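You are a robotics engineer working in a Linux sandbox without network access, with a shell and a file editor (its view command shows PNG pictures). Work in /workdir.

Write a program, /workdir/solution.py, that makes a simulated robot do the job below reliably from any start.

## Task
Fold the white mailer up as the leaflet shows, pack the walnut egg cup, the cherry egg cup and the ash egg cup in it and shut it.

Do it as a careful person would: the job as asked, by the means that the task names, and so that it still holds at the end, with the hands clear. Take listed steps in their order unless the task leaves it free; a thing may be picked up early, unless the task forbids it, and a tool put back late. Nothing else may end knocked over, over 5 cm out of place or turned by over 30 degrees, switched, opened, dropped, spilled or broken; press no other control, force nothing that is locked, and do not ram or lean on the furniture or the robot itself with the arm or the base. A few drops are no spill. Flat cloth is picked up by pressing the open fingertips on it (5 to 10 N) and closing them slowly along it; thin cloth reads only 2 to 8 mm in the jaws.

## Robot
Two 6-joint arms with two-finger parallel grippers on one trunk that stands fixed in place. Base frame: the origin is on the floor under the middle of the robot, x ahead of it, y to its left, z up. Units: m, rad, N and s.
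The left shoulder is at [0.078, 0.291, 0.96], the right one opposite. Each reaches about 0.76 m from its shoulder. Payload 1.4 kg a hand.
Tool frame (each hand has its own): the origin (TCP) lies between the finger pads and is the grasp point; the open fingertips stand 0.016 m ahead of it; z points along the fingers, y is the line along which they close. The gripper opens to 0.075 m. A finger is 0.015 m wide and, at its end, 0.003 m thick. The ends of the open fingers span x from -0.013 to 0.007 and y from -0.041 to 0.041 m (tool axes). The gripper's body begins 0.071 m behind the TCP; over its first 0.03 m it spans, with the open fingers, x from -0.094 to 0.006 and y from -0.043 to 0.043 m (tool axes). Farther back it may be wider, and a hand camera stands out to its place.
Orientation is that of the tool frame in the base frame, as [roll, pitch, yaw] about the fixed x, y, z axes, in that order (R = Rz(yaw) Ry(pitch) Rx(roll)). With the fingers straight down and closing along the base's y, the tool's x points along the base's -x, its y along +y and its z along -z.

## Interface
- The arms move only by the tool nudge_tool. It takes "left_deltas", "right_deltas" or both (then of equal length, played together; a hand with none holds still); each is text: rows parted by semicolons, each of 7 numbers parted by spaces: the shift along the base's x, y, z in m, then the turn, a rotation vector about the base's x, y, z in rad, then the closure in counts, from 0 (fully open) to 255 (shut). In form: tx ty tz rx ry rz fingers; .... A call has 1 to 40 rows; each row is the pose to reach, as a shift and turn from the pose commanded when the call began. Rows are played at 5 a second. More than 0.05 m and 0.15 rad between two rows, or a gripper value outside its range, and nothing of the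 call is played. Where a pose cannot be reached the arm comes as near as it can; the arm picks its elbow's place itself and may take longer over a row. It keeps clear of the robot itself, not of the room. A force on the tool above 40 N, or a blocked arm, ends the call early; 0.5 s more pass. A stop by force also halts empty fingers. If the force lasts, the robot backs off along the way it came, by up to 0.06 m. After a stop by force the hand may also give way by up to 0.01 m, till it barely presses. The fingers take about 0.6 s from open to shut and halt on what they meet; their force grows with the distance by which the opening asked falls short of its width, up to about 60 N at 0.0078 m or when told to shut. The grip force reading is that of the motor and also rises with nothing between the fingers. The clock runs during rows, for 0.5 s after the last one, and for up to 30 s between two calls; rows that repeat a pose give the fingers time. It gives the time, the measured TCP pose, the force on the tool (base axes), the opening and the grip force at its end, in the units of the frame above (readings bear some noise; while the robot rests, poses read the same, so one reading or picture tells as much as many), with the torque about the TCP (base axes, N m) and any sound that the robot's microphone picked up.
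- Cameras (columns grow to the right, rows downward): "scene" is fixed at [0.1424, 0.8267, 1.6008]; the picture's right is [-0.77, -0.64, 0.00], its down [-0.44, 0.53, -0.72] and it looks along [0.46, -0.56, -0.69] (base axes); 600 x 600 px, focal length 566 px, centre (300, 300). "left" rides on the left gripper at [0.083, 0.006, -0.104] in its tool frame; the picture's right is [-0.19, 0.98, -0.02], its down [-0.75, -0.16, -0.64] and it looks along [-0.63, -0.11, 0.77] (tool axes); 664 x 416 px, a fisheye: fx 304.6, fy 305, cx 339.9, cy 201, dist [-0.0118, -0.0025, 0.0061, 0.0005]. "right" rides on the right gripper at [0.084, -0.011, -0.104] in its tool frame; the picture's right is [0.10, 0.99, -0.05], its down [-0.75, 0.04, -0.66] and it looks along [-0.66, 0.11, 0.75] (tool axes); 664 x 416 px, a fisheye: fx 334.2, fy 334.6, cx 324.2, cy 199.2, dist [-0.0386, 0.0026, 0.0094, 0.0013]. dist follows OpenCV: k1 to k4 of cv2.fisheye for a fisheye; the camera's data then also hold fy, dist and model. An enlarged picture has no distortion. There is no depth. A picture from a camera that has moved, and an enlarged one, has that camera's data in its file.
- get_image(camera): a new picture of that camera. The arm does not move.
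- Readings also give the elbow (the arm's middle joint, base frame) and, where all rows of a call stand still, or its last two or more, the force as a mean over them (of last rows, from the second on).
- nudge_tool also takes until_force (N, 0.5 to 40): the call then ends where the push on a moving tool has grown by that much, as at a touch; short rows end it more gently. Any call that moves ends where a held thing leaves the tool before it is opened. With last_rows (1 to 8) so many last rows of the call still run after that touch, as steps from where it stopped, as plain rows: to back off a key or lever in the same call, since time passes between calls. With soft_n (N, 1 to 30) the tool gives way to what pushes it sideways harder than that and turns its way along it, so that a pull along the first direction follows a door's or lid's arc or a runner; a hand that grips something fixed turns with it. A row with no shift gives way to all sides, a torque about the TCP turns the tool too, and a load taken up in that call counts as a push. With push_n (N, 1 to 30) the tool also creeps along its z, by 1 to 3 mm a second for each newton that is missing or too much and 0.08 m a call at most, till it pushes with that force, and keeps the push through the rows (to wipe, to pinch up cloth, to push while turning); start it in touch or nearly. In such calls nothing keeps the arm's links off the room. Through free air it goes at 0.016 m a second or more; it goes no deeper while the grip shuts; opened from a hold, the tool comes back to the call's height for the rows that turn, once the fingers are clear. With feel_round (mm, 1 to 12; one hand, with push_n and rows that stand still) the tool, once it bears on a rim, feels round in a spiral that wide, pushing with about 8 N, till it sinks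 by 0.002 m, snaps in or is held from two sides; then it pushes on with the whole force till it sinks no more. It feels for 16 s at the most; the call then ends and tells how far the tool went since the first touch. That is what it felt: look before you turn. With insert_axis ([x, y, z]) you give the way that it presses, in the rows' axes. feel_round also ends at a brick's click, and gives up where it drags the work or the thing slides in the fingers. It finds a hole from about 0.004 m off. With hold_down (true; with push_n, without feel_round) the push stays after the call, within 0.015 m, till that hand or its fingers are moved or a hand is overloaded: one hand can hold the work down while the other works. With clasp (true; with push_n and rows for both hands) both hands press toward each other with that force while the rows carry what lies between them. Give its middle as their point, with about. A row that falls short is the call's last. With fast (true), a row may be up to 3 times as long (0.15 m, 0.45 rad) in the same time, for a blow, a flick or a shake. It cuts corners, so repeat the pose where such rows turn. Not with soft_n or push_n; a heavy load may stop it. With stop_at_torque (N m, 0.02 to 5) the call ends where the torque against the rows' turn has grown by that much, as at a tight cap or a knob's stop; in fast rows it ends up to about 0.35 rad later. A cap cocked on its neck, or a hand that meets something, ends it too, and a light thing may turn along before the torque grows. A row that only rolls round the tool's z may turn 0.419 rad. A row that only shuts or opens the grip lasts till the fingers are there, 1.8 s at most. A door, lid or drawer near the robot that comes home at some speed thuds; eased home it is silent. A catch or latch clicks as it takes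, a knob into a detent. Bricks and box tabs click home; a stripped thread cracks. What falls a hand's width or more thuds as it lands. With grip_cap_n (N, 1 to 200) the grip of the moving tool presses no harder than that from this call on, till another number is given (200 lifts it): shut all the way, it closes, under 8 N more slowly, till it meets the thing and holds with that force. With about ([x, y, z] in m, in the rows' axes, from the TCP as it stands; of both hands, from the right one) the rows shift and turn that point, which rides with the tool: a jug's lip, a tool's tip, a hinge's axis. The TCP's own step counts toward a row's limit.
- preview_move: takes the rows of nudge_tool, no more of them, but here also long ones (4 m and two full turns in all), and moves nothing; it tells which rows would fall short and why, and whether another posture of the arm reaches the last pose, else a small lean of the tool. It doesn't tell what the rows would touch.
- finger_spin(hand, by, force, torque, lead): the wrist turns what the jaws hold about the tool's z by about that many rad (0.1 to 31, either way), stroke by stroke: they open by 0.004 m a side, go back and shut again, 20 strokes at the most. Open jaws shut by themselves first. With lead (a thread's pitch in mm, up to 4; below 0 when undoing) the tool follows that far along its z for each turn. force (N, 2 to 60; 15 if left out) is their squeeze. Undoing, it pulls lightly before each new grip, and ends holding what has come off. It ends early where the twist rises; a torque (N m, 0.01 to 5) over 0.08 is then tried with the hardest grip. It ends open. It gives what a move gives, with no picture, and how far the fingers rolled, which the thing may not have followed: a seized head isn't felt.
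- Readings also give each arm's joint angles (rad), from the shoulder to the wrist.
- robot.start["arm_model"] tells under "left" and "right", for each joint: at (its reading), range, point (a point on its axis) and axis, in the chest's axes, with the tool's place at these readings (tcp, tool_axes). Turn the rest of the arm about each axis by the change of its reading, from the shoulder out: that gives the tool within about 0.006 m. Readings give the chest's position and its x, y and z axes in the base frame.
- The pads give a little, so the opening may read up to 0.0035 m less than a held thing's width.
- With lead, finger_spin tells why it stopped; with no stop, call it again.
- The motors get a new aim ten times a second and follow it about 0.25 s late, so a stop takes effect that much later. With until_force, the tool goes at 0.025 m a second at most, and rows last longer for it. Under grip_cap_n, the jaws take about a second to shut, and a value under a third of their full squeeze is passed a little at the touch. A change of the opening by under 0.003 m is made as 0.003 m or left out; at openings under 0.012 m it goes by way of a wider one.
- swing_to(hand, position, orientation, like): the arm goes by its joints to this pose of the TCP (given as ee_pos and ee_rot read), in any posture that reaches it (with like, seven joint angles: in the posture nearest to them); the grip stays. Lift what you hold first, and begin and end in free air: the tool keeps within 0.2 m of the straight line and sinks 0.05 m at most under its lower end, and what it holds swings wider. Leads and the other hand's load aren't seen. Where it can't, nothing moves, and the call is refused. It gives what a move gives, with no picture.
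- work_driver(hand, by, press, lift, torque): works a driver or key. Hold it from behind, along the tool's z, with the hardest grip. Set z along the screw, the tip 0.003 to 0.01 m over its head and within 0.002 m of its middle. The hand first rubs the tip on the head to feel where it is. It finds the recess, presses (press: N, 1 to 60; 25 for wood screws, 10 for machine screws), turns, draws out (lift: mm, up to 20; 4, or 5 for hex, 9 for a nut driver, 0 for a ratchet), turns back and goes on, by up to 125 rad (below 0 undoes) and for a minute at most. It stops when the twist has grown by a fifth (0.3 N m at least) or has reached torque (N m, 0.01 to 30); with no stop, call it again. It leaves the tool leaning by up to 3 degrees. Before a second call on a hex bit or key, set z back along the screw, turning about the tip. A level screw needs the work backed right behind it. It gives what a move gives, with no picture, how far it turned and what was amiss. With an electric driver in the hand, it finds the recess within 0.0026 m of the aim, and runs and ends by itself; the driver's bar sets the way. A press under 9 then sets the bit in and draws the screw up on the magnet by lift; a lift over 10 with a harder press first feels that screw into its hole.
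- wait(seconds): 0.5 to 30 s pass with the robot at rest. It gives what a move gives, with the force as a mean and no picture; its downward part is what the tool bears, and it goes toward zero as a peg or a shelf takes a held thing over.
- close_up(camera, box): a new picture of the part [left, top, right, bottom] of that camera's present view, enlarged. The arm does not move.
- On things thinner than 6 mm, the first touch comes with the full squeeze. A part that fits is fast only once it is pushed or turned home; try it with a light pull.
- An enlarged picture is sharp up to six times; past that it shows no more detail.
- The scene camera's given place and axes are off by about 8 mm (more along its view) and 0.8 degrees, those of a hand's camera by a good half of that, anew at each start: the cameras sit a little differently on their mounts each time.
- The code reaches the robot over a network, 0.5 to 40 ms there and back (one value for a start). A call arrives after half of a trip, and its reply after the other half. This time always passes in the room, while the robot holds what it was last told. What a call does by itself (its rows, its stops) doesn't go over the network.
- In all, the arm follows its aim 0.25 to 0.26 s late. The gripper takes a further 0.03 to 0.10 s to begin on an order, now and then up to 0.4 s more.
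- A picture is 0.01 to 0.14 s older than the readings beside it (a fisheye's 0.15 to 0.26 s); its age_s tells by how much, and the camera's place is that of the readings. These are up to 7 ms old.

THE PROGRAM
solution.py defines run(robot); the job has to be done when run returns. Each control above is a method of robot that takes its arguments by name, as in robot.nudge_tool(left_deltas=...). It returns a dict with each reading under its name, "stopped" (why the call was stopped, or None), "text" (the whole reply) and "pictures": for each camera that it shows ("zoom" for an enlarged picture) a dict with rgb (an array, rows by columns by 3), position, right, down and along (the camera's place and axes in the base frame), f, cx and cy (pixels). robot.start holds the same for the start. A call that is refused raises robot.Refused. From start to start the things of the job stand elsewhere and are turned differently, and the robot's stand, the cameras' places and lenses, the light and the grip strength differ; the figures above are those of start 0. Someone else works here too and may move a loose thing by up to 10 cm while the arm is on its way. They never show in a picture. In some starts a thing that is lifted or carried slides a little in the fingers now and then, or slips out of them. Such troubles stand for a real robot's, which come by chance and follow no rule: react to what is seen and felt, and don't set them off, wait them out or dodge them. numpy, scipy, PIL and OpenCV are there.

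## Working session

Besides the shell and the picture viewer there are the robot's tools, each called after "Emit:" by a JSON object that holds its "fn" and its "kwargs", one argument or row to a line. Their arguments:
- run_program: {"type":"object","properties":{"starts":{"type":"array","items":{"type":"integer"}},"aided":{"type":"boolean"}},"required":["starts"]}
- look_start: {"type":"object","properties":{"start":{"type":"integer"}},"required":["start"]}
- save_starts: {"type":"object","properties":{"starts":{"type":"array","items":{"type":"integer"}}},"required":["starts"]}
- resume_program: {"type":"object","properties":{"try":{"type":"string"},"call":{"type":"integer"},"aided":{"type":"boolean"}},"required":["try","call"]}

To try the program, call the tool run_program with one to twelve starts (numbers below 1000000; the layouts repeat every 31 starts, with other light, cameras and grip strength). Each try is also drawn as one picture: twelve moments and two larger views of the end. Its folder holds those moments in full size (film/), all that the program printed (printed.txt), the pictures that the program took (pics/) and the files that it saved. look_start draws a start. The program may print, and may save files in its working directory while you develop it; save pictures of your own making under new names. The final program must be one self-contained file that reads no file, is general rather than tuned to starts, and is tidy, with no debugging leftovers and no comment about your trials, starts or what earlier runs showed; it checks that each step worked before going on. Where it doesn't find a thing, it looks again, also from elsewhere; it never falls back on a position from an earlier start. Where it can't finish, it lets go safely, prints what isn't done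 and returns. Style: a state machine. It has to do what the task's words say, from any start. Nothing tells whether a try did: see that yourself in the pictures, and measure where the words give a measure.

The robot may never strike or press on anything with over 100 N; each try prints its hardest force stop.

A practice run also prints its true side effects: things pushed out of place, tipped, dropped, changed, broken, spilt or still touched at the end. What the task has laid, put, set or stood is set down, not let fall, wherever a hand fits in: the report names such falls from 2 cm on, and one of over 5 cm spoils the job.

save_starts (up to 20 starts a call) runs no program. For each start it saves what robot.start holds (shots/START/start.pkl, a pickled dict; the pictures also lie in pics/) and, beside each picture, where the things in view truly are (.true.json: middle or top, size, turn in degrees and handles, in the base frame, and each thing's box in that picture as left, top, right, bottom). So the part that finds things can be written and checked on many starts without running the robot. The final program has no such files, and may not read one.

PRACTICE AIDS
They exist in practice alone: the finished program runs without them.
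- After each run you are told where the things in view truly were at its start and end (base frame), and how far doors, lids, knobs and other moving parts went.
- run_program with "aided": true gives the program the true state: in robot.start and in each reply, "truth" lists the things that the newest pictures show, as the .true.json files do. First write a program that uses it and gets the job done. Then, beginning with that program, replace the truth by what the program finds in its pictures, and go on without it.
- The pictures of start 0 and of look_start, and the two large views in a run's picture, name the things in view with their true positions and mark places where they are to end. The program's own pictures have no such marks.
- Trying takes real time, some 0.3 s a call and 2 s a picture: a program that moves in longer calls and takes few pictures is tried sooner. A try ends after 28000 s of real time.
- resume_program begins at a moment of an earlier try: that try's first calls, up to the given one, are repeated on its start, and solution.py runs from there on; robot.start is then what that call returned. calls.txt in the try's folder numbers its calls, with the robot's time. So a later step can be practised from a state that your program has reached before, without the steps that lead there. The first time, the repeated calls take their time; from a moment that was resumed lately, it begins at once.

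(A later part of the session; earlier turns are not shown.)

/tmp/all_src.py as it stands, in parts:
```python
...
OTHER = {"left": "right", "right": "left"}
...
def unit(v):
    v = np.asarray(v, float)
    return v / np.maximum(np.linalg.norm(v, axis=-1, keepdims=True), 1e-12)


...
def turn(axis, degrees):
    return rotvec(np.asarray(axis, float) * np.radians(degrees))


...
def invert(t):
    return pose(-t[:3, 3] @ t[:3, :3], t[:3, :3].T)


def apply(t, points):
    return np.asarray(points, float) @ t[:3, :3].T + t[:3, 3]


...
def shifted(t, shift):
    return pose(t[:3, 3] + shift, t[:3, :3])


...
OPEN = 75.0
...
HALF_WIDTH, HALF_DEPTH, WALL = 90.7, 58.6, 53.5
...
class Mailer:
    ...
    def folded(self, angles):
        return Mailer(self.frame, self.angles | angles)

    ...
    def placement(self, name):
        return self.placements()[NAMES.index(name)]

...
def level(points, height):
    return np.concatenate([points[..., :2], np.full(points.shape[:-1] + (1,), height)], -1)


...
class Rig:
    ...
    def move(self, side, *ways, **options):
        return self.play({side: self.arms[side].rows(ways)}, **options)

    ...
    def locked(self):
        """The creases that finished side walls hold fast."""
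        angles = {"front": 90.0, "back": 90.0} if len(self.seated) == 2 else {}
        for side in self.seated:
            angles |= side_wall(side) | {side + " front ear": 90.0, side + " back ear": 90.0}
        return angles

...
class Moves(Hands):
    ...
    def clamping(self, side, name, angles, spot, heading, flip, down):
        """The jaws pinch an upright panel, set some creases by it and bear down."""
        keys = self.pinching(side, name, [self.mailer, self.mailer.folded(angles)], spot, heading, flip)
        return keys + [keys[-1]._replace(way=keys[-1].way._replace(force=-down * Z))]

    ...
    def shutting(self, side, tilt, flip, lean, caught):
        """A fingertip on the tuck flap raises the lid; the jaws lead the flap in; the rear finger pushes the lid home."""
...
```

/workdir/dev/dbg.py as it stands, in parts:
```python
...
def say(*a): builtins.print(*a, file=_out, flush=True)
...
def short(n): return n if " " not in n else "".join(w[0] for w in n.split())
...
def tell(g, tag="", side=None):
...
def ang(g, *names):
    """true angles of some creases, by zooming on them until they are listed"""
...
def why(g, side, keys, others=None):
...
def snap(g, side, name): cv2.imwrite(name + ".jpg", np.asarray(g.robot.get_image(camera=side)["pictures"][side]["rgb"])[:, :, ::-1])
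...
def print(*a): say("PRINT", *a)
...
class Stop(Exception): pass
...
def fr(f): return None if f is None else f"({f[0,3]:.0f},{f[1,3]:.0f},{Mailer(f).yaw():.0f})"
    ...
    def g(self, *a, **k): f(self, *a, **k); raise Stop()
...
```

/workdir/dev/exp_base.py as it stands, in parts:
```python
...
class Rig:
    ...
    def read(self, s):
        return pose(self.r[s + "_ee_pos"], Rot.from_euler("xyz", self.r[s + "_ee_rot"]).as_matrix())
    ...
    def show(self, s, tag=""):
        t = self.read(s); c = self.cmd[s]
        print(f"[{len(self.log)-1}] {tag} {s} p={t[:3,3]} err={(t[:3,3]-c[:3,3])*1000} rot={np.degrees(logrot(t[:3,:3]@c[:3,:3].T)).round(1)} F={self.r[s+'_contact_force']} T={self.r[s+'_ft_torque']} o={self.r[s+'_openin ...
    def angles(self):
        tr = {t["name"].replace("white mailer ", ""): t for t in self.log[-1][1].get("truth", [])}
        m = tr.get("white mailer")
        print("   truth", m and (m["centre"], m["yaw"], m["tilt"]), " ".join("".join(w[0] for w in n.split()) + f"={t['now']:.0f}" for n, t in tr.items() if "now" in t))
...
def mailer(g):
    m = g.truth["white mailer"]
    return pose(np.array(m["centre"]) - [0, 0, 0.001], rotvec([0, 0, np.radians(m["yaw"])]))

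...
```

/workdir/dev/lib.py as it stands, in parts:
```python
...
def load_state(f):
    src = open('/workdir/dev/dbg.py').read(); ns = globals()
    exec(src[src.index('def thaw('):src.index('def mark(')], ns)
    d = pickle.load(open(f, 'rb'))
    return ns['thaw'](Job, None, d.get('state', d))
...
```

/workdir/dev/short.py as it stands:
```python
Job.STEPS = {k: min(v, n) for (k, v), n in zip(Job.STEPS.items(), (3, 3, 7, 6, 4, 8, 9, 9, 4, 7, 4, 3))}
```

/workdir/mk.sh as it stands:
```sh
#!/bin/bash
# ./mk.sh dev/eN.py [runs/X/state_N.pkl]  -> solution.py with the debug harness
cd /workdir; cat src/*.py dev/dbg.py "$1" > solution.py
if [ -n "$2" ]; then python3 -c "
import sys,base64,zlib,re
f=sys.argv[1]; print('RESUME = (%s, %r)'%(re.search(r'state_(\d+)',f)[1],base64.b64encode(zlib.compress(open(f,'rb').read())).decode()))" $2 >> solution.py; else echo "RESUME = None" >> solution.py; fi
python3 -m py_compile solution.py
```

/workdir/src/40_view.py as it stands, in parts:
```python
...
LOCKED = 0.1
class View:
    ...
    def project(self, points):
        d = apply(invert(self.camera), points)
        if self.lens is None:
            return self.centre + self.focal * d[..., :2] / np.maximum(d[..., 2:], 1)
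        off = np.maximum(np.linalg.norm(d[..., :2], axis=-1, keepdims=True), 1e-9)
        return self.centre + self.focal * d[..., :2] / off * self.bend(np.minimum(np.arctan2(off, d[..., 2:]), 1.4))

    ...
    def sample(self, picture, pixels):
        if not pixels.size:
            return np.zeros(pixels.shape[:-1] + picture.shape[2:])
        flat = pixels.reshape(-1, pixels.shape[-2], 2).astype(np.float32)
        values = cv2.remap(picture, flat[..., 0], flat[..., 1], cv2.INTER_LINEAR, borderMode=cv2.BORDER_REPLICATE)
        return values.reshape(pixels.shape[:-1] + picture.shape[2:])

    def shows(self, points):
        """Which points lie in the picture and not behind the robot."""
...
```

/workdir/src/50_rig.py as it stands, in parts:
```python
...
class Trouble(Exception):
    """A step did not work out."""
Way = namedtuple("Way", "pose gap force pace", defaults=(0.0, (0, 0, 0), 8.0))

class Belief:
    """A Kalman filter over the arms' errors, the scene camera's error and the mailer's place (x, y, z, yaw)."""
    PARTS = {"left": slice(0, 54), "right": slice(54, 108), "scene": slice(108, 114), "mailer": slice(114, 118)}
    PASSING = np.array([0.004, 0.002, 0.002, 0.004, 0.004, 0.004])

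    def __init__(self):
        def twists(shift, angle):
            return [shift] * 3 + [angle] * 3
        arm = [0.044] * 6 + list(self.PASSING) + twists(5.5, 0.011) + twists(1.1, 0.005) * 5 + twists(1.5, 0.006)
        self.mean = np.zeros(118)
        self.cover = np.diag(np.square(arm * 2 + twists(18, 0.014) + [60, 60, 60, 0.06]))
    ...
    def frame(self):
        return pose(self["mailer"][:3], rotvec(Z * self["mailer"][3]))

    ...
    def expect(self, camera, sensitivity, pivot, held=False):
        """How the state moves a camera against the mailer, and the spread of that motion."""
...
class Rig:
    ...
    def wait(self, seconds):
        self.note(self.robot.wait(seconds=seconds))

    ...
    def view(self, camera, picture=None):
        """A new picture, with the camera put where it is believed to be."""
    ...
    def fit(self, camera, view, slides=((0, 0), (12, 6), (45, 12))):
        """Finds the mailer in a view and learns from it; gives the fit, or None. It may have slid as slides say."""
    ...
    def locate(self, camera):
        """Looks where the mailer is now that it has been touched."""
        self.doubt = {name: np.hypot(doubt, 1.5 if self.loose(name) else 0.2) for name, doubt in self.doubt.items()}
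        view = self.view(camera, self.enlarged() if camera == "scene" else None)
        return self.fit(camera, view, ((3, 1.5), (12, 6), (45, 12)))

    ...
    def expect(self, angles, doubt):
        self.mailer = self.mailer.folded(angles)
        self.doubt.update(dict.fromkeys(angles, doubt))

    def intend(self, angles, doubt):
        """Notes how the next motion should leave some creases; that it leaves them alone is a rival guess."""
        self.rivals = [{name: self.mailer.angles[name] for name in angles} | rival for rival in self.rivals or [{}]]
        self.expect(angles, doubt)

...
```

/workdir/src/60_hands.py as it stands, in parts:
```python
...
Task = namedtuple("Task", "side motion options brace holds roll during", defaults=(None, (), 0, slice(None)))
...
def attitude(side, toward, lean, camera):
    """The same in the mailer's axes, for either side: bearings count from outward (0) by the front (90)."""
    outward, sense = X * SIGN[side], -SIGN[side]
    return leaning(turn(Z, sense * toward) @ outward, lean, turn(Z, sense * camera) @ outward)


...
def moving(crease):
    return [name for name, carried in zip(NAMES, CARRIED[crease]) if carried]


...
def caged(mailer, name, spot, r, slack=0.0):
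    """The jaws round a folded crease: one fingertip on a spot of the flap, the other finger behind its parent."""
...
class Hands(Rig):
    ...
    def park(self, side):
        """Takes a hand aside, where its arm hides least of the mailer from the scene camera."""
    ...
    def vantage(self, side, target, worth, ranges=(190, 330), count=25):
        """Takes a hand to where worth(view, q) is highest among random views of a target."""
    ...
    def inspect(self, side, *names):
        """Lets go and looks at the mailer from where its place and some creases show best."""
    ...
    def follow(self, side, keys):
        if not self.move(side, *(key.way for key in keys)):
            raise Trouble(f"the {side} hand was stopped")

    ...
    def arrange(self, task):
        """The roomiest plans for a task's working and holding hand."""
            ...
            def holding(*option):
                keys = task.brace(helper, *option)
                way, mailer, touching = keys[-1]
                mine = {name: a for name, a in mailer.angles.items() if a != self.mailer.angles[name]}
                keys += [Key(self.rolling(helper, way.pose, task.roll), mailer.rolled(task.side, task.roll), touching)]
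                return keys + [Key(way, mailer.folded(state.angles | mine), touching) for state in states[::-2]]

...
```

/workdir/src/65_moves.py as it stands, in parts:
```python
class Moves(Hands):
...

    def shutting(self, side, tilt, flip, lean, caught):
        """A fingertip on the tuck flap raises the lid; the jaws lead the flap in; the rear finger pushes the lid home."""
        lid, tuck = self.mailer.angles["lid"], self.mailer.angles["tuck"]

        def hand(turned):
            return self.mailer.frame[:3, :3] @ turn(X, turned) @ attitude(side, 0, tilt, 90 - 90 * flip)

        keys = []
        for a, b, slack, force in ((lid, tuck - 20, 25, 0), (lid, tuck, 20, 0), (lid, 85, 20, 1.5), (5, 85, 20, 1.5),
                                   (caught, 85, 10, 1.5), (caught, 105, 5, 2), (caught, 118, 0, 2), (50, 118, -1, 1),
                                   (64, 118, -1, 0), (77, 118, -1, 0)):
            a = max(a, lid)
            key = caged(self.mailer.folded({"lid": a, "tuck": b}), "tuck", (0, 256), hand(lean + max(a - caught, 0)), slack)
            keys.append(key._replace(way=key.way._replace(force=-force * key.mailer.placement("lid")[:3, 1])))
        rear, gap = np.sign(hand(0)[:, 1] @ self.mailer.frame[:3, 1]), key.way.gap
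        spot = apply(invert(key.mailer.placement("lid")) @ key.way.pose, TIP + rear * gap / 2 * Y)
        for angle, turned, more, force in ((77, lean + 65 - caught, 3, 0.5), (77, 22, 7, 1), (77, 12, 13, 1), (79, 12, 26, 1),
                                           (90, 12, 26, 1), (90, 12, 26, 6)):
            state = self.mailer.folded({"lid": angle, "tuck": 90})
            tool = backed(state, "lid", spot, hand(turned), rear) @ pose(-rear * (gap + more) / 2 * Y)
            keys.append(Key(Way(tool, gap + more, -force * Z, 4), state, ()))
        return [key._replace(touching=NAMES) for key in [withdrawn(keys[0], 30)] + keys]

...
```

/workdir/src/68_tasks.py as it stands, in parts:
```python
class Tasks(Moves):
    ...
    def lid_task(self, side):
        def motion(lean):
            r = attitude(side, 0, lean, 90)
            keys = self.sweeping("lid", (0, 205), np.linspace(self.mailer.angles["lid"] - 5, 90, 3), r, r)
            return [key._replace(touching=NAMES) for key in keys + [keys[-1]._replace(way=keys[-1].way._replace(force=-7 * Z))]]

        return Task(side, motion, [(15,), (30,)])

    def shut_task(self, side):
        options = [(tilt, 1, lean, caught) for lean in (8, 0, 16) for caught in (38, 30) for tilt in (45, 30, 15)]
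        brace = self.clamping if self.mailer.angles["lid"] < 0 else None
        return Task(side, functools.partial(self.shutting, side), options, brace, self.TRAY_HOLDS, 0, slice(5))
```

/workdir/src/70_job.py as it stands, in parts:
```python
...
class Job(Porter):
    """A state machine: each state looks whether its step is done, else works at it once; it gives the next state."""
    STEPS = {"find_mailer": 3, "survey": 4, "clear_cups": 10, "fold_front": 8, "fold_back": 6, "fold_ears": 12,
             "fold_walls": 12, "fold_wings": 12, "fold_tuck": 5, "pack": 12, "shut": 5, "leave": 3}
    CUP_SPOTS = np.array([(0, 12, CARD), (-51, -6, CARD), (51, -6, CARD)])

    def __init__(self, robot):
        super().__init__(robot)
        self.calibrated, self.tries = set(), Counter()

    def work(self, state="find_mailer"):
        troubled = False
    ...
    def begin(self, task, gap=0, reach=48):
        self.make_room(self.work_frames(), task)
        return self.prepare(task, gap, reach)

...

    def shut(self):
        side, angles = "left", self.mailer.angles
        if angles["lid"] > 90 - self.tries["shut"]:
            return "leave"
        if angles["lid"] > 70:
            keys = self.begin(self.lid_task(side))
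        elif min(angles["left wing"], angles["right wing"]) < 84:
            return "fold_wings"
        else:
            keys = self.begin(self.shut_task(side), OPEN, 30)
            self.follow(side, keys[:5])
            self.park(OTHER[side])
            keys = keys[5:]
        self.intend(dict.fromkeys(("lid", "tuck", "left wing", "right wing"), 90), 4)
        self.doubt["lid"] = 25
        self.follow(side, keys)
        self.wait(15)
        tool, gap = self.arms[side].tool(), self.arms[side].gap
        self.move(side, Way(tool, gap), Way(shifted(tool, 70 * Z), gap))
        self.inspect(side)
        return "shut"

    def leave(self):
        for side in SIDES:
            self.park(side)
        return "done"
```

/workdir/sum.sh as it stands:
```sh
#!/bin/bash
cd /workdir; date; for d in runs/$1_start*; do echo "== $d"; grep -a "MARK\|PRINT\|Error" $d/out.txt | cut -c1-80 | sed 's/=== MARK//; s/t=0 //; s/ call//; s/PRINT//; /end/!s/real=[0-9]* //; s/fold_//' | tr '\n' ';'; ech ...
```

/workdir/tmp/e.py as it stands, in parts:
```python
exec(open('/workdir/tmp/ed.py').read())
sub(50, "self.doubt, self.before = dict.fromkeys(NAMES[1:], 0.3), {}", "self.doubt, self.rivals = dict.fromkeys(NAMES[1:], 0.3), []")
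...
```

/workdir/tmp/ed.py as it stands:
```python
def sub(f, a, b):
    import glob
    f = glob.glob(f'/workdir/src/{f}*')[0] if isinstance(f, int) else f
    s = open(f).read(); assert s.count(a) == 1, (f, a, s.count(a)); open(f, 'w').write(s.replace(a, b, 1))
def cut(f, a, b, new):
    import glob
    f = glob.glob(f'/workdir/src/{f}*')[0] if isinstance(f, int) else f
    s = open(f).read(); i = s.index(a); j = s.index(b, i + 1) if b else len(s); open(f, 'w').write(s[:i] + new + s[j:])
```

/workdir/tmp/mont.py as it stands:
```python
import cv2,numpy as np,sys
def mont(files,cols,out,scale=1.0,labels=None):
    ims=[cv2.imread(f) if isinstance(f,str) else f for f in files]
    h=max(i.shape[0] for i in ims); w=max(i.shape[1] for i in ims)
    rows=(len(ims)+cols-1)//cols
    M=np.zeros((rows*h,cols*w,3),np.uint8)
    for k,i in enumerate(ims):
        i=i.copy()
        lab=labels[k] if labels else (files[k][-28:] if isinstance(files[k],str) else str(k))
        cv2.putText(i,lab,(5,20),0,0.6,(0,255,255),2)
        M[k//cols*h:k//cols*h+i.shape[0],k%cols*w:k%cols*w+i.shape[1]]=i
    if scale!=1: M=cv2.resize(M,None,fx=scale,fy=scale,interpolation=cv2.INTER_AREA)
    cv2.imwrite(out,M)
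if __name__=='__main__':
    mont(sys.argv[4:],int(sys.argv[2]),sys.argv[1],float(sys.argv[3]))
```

```bash
cd /workdir; for s in 4 12; do echo "== $s"; sed -n '/MARK shut/,$p' runs/062_start$s/out.txt | sed 's/est=[^]]*\],[-0-9.]*//; s/  */ /g' | cut -c1-135 | head -19; done
```

```text
== 4
=== MARK shut t=0 real=1788 call 398
[401] look r 0.84x414 0.3s box=[408 56 744],-86,0 
[406] look l 0.82x268 0.2s box=[410 58 744],-85,0 lw=91/90
[417] look l 0.75x700 4.8s box=[414 56 744],-84,0 front=89/90 back=91/90 lid=91/90~25 tuck=89/90~4 rw=94/90~4
[419] look l 0.81x705 4.2s box=[414 56 744],-84,0 lid=91/-51 tuck=89/61~4 rw=94/94~4
[421] look l FAILED 4.7s box=[414 56 744],-84,0 lid=91/-51~8 tuck=89/61~8
[422] look s 0.65x569 4.2s box=[414 56 744],-84,0 lid=91/-30~8 tuck=89/61~8
[424] look l FAILED 6.8s box=[414 56 744],-84,0 lid=91/-30~9 tuck=89/61~9
[425] look s 0.69x450 5.0s box=[414 56 744],-84,0 lid=91/-30~9 tuck=89/61~9
[427] look l FAILED 6.8s box=[414 56 744],-84,0 lid=91/-30~9 tuck=89/61~9
[428] look s 0.68x372 4.2s box=[414 56 744],-84,0 lid=91/-30~9 tuck=89/61~9
PRINT shut: the mailer doesn't look as it should
[429] look s 0.67x371 7.9s box=[414 56 744],-84,0 lid=91/-30~25 tuck=89/61~25
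[433] look r 0.77x694 9.3s box=[414 56 744],-84,0 lid=91/-61 tuck=89/75~3
[435] look r FAILED 6.3s box=[414 56 744],-84,0 lid=91/-61~4 tuck=89/75~4
[436] look s 0.69x828 6.0s box=[414 56 744],-84,0 lid=91/-38 tuck=89/61~5
[438] look r 0.63x601 7.0s box=[414 56 744],-84,0 lid=91/-38~8 tuck=89/61~8
[440] look r FAILED 7.3s box=[414 56 744],-84,0 lid=91/-38~9 tuck=89/61~9
[441] look s 0.69x828 6.6s box=[414 56 744],-84,0 lid=91/-38~9 tuck=89/61~9
== 12
=== MARK shut t=0 real=1757 call 358
[360] look r 0.81x386 1.3s box=[471 53 731],-86,0 
[364] look l 0.83x331 0.2s box=[476 54 731],-85,0 
[375] look l FAILED 5.6s box=[503 75 731],-102,0 lid=-15/90~25 tuck=64/90~4 lw=76/90~4
[376] look s FAILED 5.7s box=[503 75 731],-102,0 lid=-15/90~25 tuck=64/90~4 lw=76/90~4
[378] look l 0.66x769 5.4s box=[503 75 731],-102,0 lid=-15/-58 tuck=64/61~4 lw=76/92
[380] look l 0.81x554 5.0s box=[503 75 731],-102,0 lid=-15/-14 tuck=64/63 lw=76/80
-- shut 380
=== MARK fold_wings t=0 real=1898 call 380
 best_place 15 (445,40,-90) 0s
[385] look r 0.74x413 0.9s box=[503 75 731],-102,0 
 carry right (445,40,-90) 26s
[389] look r 0.76x555 1.1s box=[450 36 731],-90,0 lw=76/78~3
[391] look r 0.83x567 0.3s box=[450 36 731],-90,0 
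[393] look r 0.73x498 0.9s box=[450 36 731],-90,0 
[397] look l 0.77x332 1.0s box=[451 37 731],-91,0 tuck=?/65
[403] look l 0.74x672 3.8s box=[456 33 731],-92,0 tuck=?/55 lw=83/86
[405] look l 0.87x521 0.2s box=[456 33 731],-92,0 lid=?/-16 lw=?/81 rw=90/88
-- fold_wings 405
```

View /workdir/runs/062_start12/film.png

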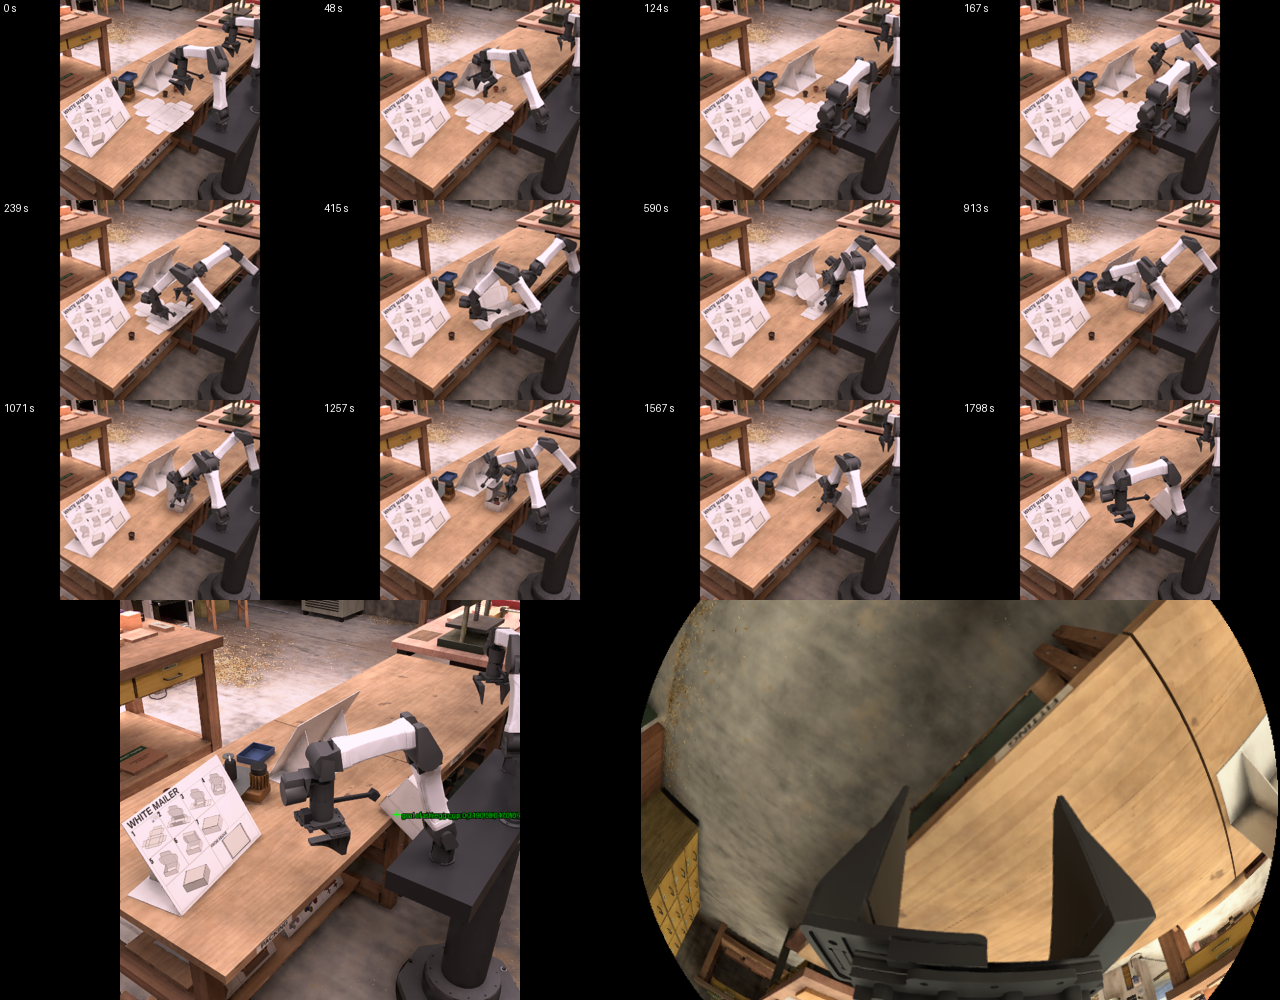

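```bash
cd /workdir && cat > dev/t.py <<'E'
def experiment(g):
    global G; G = g
    keys = g.begin(g.shut_task("left"), OPEN, 30); say(g.holding, {short(k): round(a) for k, a in g.mailer.angles.items() if k not in g.locked()})
    for i, k in enumerate(keys):
        if i == 5: g.park("right")
        if i: g.move("left", k.way); tell(g, f"k{i} {k.mailer.angles['lid']:.0f},{k.mailer.angles['tuck']:.0f} " + ang(g, "lid", "tuck", "left wing"), "left")
        if i in (1, 4, 5, 6, 7, 9): snap(g, "left", f"s{i}")
E
./mk.sh dev/t.py runs/062_start12/state_358.pkl
```

```text
(no output)
```

Emit:
{"fn": "resume_program", "kwargs": {
  "try": "062_start12",
  "call": 358,
  "aided": true
}}

```text
start 12: the program ran to its end; ended at 1292 s after 73 calls; force stops 0; side effects: the hand isn't clear of order cup1; picture: runs/063_start12/film.png
truly, at the start (base frame, m): white mailer middle [0.441, 0.21, 0.731], turned -93.0 degrees; walnut egg cup middle [0.607, 0.022, 0.75], turned 84.0 degrees; white mailer inside top [0.445, 0.21, 0.732], turned -93.0 degrees; cherry egg cup middle [0.579, -0.083, 0.75], turned 55.0 degrees; ash egg cup middle [0.526, -0.112, 0.75], turned 124.0 degrees; white mailer front wall middle [0.356, 0.215, 0.731], turned to 0.0 degrees (shut 90.0, open 0.0); white mailer left front ear middle [0.363, 0.329, 0.731], turned to -0.0 degrees (shut 90.0, open 0.0); white mailer right front ear middle [0.351, 0.101, 0.731], turned to -0.0 degrees (shut 90.0, open 0.0); white mailer left outer wall middle [0.447, 0.328, 0.731], turned to 0.0 degrees (shut 90.0, open 0.0); white mailer right outer wall middle [0.434, 0.092, 0.731], turned to 0.0 degrees (shut 90.0, open 0.0); white mailer left wall top middle [0.449,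 0.357, 0.731], turned to 0.0 degrees (shut 90.0, open 0.0); white mailer right wall top middle [0.433, 0.063, 0.731], turned to 0.0 degrees (shut 90.0, open 0.0); white mailer back wall middle [0.526, 0.205, 0.731], turned to -0.0 degrees (shut 90.0, open 0.0); white mailer left inner wall middle [0.45, 0.386, 0.731], turned to 0.0 degrees (shut 90.0, open 0.0); white mailer right inner wall middle [0.431, 0.034, 0.731], turned to 0.0 degrees (shut 90.0, open 0.0); white mailer left back ear middle [0.531, 0.319, 0.731], turned to 0.0 degrees (shut 90.0, open 0.0)
truly, at the end (base frame, m): white mailer middle [0.466, 0.05, 0.731], turned -80.0 degrees; walnut egg cup middle [0.481, 0.053, 0.752], turned 87.0 degrees; white mailer inside top [0.47, 0.05, 0.732], turned -80.0 degrees; cherry egg cup middle [0.45, 0.089, 0.752], turned 148.0 degrees; ash egg cup middle [0.467, -0.001, 0.752], turned -160.0 degrees; white mailer front wall middle [0.409, 0.04, 0.758], turned to 90.0 degrees (shut 90.0, open 0.0); white mailer left wall top middle [0.451, 0.137, 0.785], turned to 87.6 degrees (shut 90.0, open 0.0); white mailer left outer wall middle [0.451, 0.139, 0.758], turned to 89.5 degrees (shut 90.0, open 0.0); white mailer back wall middle [0.524, 0.059, 0.758], turned to 90.6 degrees (shut 90.0, open 0.0); white mailer right inner wall middle [0.481, -0.035, 0.759], turned to 92.4 degrees (shut 90.0, open 0.0); white mailer right wall top middle [0.481, -0.038, 0.785], turned to 86.8 degrees (shut 90.0, open 0.0); white mailer left lid wing middle [0.499, 0.138, 0.847], turned to 93.6 degrees (shut 90.0, open 0.0); white mailer lid middle [0.532, 0.061, 0.842], turned to -9.3 degrees (shut 90.0, open 0.0); white mailer right lid wing middle [0.527, -0.024,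 0.847], turned to 90.1 degrees (shut 90.0, open 0.0); white mailer tuck flap middle [0.521, 0.059, 0.912], turned to 64.4 degrees (shut 90.0, open 0.0); sander leaflet middle [0.765, -0.131, 0.863], turned 89.0 degrees
truly, parts that move: white mailer front wall turns from 90 (shut) to 0 (open) degrees: 0 at the start, 0 to 149.6 on the way, 90 at the end; white mailer left front ear turns from 90 (shut) to 0 (open) degrees: -0 at the start, -27.7 to 157.1 on the way, 89.5 at the end; white mailer right front ear turns from 90 (shut) to 0 (open) degrees: -0 at the start, -27.7 to 151.9 on the way, 89.5 at the end; white mailer left outer wall turns from 90 (shut) to 0 (open) degrees: 0 at the start, 0 to 90.5 on the way, 89.5 at the end; white mailer right outer wall turns from 90 (shut) to 0 (open) degrees: 0 at the start, 0 to 90.5 on the way, 89.5 at the end; white mailer left wall top turns from 90 (shut) to 0 (open) degrees: 0 at the start, 0 to 103.3 on the way, 87.6 at the end; white mailer right wall top turns from 90 (shut) to 0 (open) degrees: 0 at the start, 0 to 103.2 on the way, 86.8 at the end; white mailer back wall turns from 90 (shut) to 0 (open) degrees: -0 at the start, -0.1 to 91.8 on the way, 90.6 at the end
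```

```bash
cd /workdir && sed 's/  */ /g' runs/063_start12/out.txt | cut -c1-150 | head -22; python3 tmp/mont.py tmp/m.png 3 0.62 runs/063_start12/s{1,4,5,7}.jpg runs/062_start4/v41{7,9}l.jpg
```

```text
[360] look r 0.81x389 1.5s box=[471 53 731],-86,0 est=[467.6 55.6 730.8],-85.4 
[364] look l 0.84x331 0.1s box=[476 54 731],-85,0 est=[473.1 54.9 731.2],-85.4 
{'right': (('front', {'front': 94}, (35, -95), 145, -1, 7), 36, 48), 'left': ((45, 1, 16, 38), 75.0, 30)} {'lid': -28, 'tuck': 60, 'lw': 93, 'rw': 90}
[365] k1 -28,40 lid=-27 tuck=61 lw=94 l tip=[ -1.3 137.6 193.4] aim=[ 0. 138.6 192.8] F=[-1. -1. -1.] o=44 box=[476 54 731],-85,0 
[367] k2 -28,60 lid=-27 tuck=61 lw=94 l tip=[ -0.7 128. 191.1] aim=[ -0. 127.4 190.3] F=[1. 2. 1.] o=59 box=[476 54 731],-85,0 
[368] k3 -28,85 lid=-25 tuck=82 lw=94 l tip=[ -0.7 120.7 185.3] aim=[ -0. 121.2 184.3] F=[-0. 1. 3.] o=66 box=[476 54 731],-85,0 lid=-25 tuck=82
[369] k4 5,85 lid=1 tuck=96 lw=94 l tip=[ -0.8 43. 178.8] aim=[ -0. 43.3 179.9] F=[0. 1. 0.] o=52 box=[476 54 731],-85,0 back=91 lid=1 tuck=96
[374] k5 38,85 lid=-8 tuck=64 lw=94 l tip=[ -4.4 -13.7 136.1] aim=[ -0. -18. 137.6] F=[-0. 1. 0.] o=45 box=[478 49 731],-81,0 lid=-8 tuck=64
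[376] k6 38,105 lid=-8 tuck=64 lw=94 l tip=[ -6.2 -12.2 121.4] aim=[ -0. -13.6 127.7] F=[-0. 0. -0.] o=40 box=[478 49 731],-81,0 
[378] k7 38,118 lid=-8 tuck=64 lw=94 l tip=[ -5.7 -7.4 118.4] aim=[ -0. -11. 122.2] F=[-1. -2. -0.] o=33 box=[478 49 731],-81,0 
[380] k8 50,118 lid=-8 tuck=64 lw=94 l tip=[ -2.5 -21.2 105.7] aim=[ -0. -24.1 106. ] F=[0. 0. 1.] o=33 box=[478 49 731],-81,0 
[384] k9 64,118 lid=-8 tuck=? lw=94 l tip=[ 0.1 -33.5 85.1] aim=[ -0. -34.1 84.5] F=[-0. 0. 1.] o=33 box=[478 49 731],-81,0 
[392] k10 77,118 lid=-8 tuck=? lw=? l tip=[ 0.5 -37.3 66.1] aim=[ -0. -38.5 62.9] F=[0. 0. 2.] o=33 box=[478 49 731],-81,0 
[399] k11 77,90 lid=-9 tuck=? lw=? l tip=[ 0.1 -42.8 64.5] aim=[ -0. -41.8 65.7] F=[ 0. 0. -2.] o=36 box=[472 49 731],-80,0 
[403] k12 77,90 lid=-9 tuck=? lw=94 l tip=[ -3.1 -50.1 65.8] aim=[ -0. -46.8 71.4] F=[ 1. -1. -1.] o=39 box=[467 49 731],-80,0 
[407] k13 77,90 lid=-9 tuck=? lw=94 l tip=[ -3.6 -53.7 70.2] aim=[ -0. -50.7 74.4] F=[ 1. -1. 0.] o=45 box=[466 50 731],-80,0 
[411] k14 79,90 lid=-9 tuck=? lw=94 l tip=[ -4.1 -62.7 63.6] aim=[ -0. -57.8 70.1] F=[1. 1. 0.] o=58 box=[466 50 731],-80,0 
[421] k15 90,90 lid=? tuck=? lw=? l tip=[ -3.1 -64.9 48.4] aim=[ -0. -60.4 53.1] F=[-0. 0. -1.] o=58 box=[466 50 731],-80,0 
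[431] k16 90,90 lid=? tuck=? lw=? l tip=[-20.3 -81.8 27. ] aim=[ -0. -60.4 53.1] F=[-1. -1. 1.] o=58 box=[466 50 731],-80,0 
=== MARK end call 431
```

View /workdir/tmp/m.png

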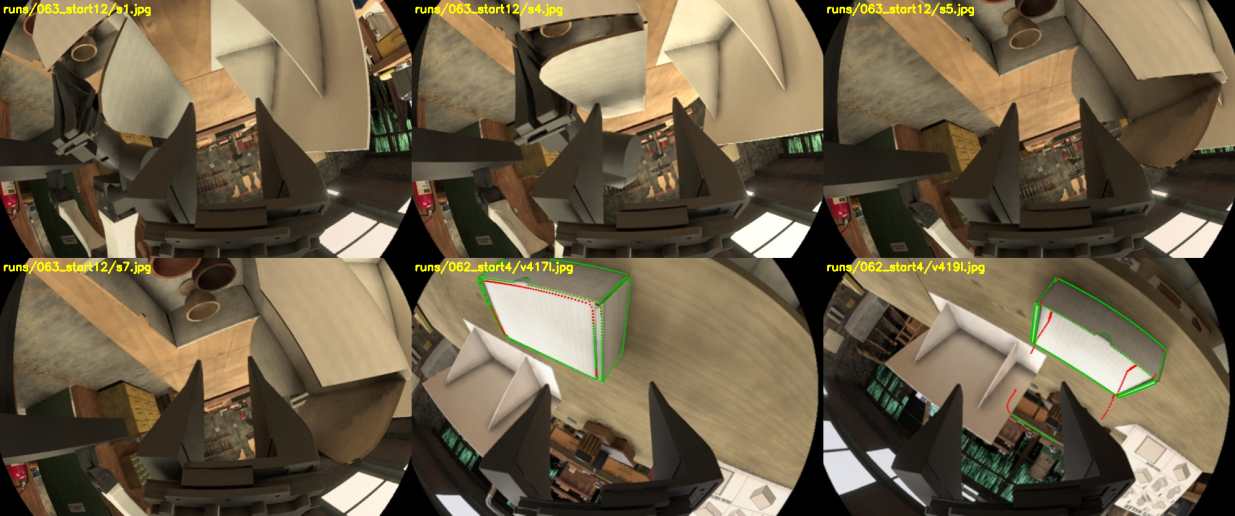

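```bash
cd /workdir && cat > tmp/e1.py <<'E'
exec(open('tmp/ed.py').read())
cut(65, "    def shutting(", "        rear, gap = ", '''    def shutting(self, side, tilt, lean):
        """A fingertip on the tuck flap raises the lid; the jaws lead the flap in; the rear finger pushes the lid home."""
        lid, tuck = self.mailer.angles["lid"], self.mailer.angles["tuck"]

        def hand(turned):
            return self.mailer.frame[:3, :3] @ turn(X, turned) @ attitude(side, 0, tilt, 0)

        keys = []
        for a, b, spot, slack, force in ((lid, tuck - 25, 248, 28, 0), (lid, tuck, 248, 24, 0), (lid, 85, 248, 24, 2),
                                         (3, 85, 248, 24, 2), (7, 105, 252, 16, 2.5), (12, 116, 255, 2, 3),
                                         (38, 118, 256, 0, 2), (50, 118, 256, -1, 1), (64, 118, 256, -1, 0),
                                         (77, 118, 256, -1, 0)):
            state = self.mailer.folded({"lid": max(a, lid), "tuck": b})
            turned = np.interp(max(a, lid), [-25, 3, 7, 12, 38, 77], [lean, 4, -3, -3, 8, 47])
            key = caged(state, "tuck", (0, spot), hand(turned), slack)
            keys.append(key._replace(way=key.way._replace(force=-force * state.placement("lid")[:3, 1])))
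''')
sub(65, "(77, lean + 65 - caught, 3, 0.5)", "(77, 35, 3, 0.5)")
cut(68, "        options = [(tilt, 1, lean, caught)", None, '''        options = [(tilt, lean) for tilt in (45, 30) for lean in (8, 16, 24)]
        brace = self.clamping if self.mailer.angles["lid"] < 12 else None
        return Task(side, functools.partial(self.shutting, side), options, brace, self.TRAY_HOLDS, 0, slice(7))


''')
cut(70, "    def shut(self", "    def leave", '''    def shut(self):
        side, tuck = "left", self.mailer.angles["tuck"]
        if self.mailer.angles["lid"] > 70:
            return "check_lid"
        keys = self.begin(self.shut_task(side), OPEN, 45)
        self.follow(side, keys[:7])
        self.expect({"lid": -5}, 10)
        self.park(OTHER[side])
        self.intend({"lid": 50, "tuck": 118}, 10)
        self.follow(side, keys[7:9])
        if self.locate(side) and self.mailer.angles["lid"] < 25:
            self.holding[side] = None, 0, 60
            raise Trouble("the lid slid out of the jaws")
        self.expect({"lid": 40, "tuck": tuck}, 25)
        self.press_lid(side, keys[9:])
        return "check_lid"

    def press_lid(self, side, keys):
        self.follow(side, keys)
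        self.wait(15)
        tool, gap = self.arms[side].tool(), self.arms[side].gap
        self.move(side, Way(tool, gap), Way(shifted(tool, 70 * Z), gap))

    def check_lid(self):
        side, shut = "left", dict.fromkeys(moving("lid"), 90)
        if not any(self.looks_shut(side, shut) for _ in range(2)):
            self.rivals = [shut]
            self.expect(shut | {"tuck": 65}, 10)
            self.expect({"lid": 15}, 28)
            self.inspect(side)
            return "fold_wings"
        if self.mailer.angles["lid"] > 89 - 2 * self.tries["check_lid"]:
            return "leave"
        self.press_lid(side, self.begin(self.lid_task(side)))
        return "check_lid"

    def looks_shut(self, side, shut):
        """Whether a shut box fits a view from above, with plain card where the cups would show."""
        top = level(np.mgrid[-70:71:7, -42:43:7].reshape(2, -1).T, WALL)

        def worth(view, q):
            rise = unit(apply(invert(self.mailer.frame), view.camera[:3, 3]) - top.mean(0))
            return 2 * view.shows(apply(self.mailer.frame, top * [1.4, 1.5, 1])).mean() - abs(rise[2] - 0.8) - 0.2 * rise[1]

        self.vantage(side, apply(self.mailer.frame, top.mean(0)), worth, (250, 350))
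        mailer, view, self.rivals = self.mailer, self.view(side), []
        self.expect(shut, LOCKED)
        self.doubt["lid"] = 5
        if self.fit(side, view, TOUCHED):
            points = apply(self.mailer.frame, top)
            dark, pale = np.percentile(view.sample(view.pale, view.project(points))[view.shows(points)], [4, 85])
            if dark > 0.6 * pale and self.mailer.angles["lid"] > 70:
                return True
        self.mailer = self.mailer.folded(mailer.angles)
        return False

''')
sub(70, '"shut": 5, "leave": 3}', '"shut": 5, "check_lid": 7, "leave": 3}')
sub(70, '"fold_wings": 12, "fold_tuck": 5, "pack": 12,', '"fold_wings": 18, "fold_tuck": 8, "pack": 14,')
sub(50, "self.fit(camera, view, ((3, 1.5), (12, 6), (45, 12)))", "self.fit(camera, view, TOUCHED)")
sub(50, '\n\nclass Belief:', 'TOUCHED = (3, 1.5), (12, 6), (45, 12)\n\n\nclass Belief:')
E
python3 tmp/e1.py; sed -n 5,12p src/50_rig.py; echo 'Job.STEPS = {k: min(v, n) for (k, v), n in zip(Job.STEPS.items(), (3, 3, 7, 6, 4, 8, 9, 12, 5, 8, 4, 5, 3))}' > dev/short.py
cat > tmp/p1.py <<'E'
exec(open('dev/lib.py').read())
for f in ('057_start7/state_396', '062_start12/state_358', '062_start11/state_393', '062_start2/state_402'):
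  g = load_state(f'runs/{f}.pkl'); print(fr(g.mailer.frame), end=' ')
  for lid in (-30, -10, 6, 30, 50, 68):
    g.mailer = g.mailer.folded({'lid': lid}); t = g.arrange(g.shut_task('left'))
    print(lid, round(t.margin), t.work and t.work.option, end='; ')
  print()
g.mailer = g.mailer.folded({'lid': 12, 'tuck': 116})
for h in g.TRAY_HOLDS + [("front", {"front": 94}, (x, -95), hd, -1, 7) for x, hd in ((55, 125), (60, 115), (65, 105))]: print(h[2:4], why(g, 'right', g.clamping('right', *h)))
E
OMP_NUM_THREADS=1 python3 tmp/p1.py
```

```text
Way = namedtuple("Way", "pose gap force pace", defaults=(0.0, (0, 0, 0), 8.0))
TOUCHED = (3, 1.5), (12, 6), (45, 12)


class Belief:
    """A Kalman filter over the arms' errors, the scene camera's error and the mailer's place (x, y, z, yaw)."""
(375,38,-85) -30 -1 (45, 8); -10 -1 (45, 8); 6 -2 (45, 8); 30 8 (45, 8); 50 8 (45, 8); 68 8 (45, 8); 
(466,58,-86) -30 0 (45, 16); -10 0 (45, 8); 6 -2 (45, 8); 30 30 (45, 8); 50 30 (45, 8); 68 30 (45, 8); 
(379,44,-91) -30 -1 (45, 8); -10 -1 (45, 8); 6 -2 (45, 8); 30 11 (45, 8); 50 11 (45, 8); 68 11 (45, 8); 
(460,41,-92) -30 1 (45, 16); -10 1 (45, 8); 6 -2 (45, 8); 30 30 (45, 8); 50 30 (45, 8); 68 30 (45, 8); 
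((45, -95), 135) card 7, card 3, card 3, card 3, card 1, card 1
((35, -95), 145) card 6, card -1, card -1, card -1, card -3, card -3
((45, -95), 125) card 7, card 2, card 2, card 2, card -1, card -1
((55, -95), 125) card 9, card 0, card 0, card 0, card -3, card -3
((60, -95), 115) card 7, card 1, card 1, card 1, card -0, card -0
((65, -95), 105) card 8, card 0, card 0, card 0, card -2, card -2
```

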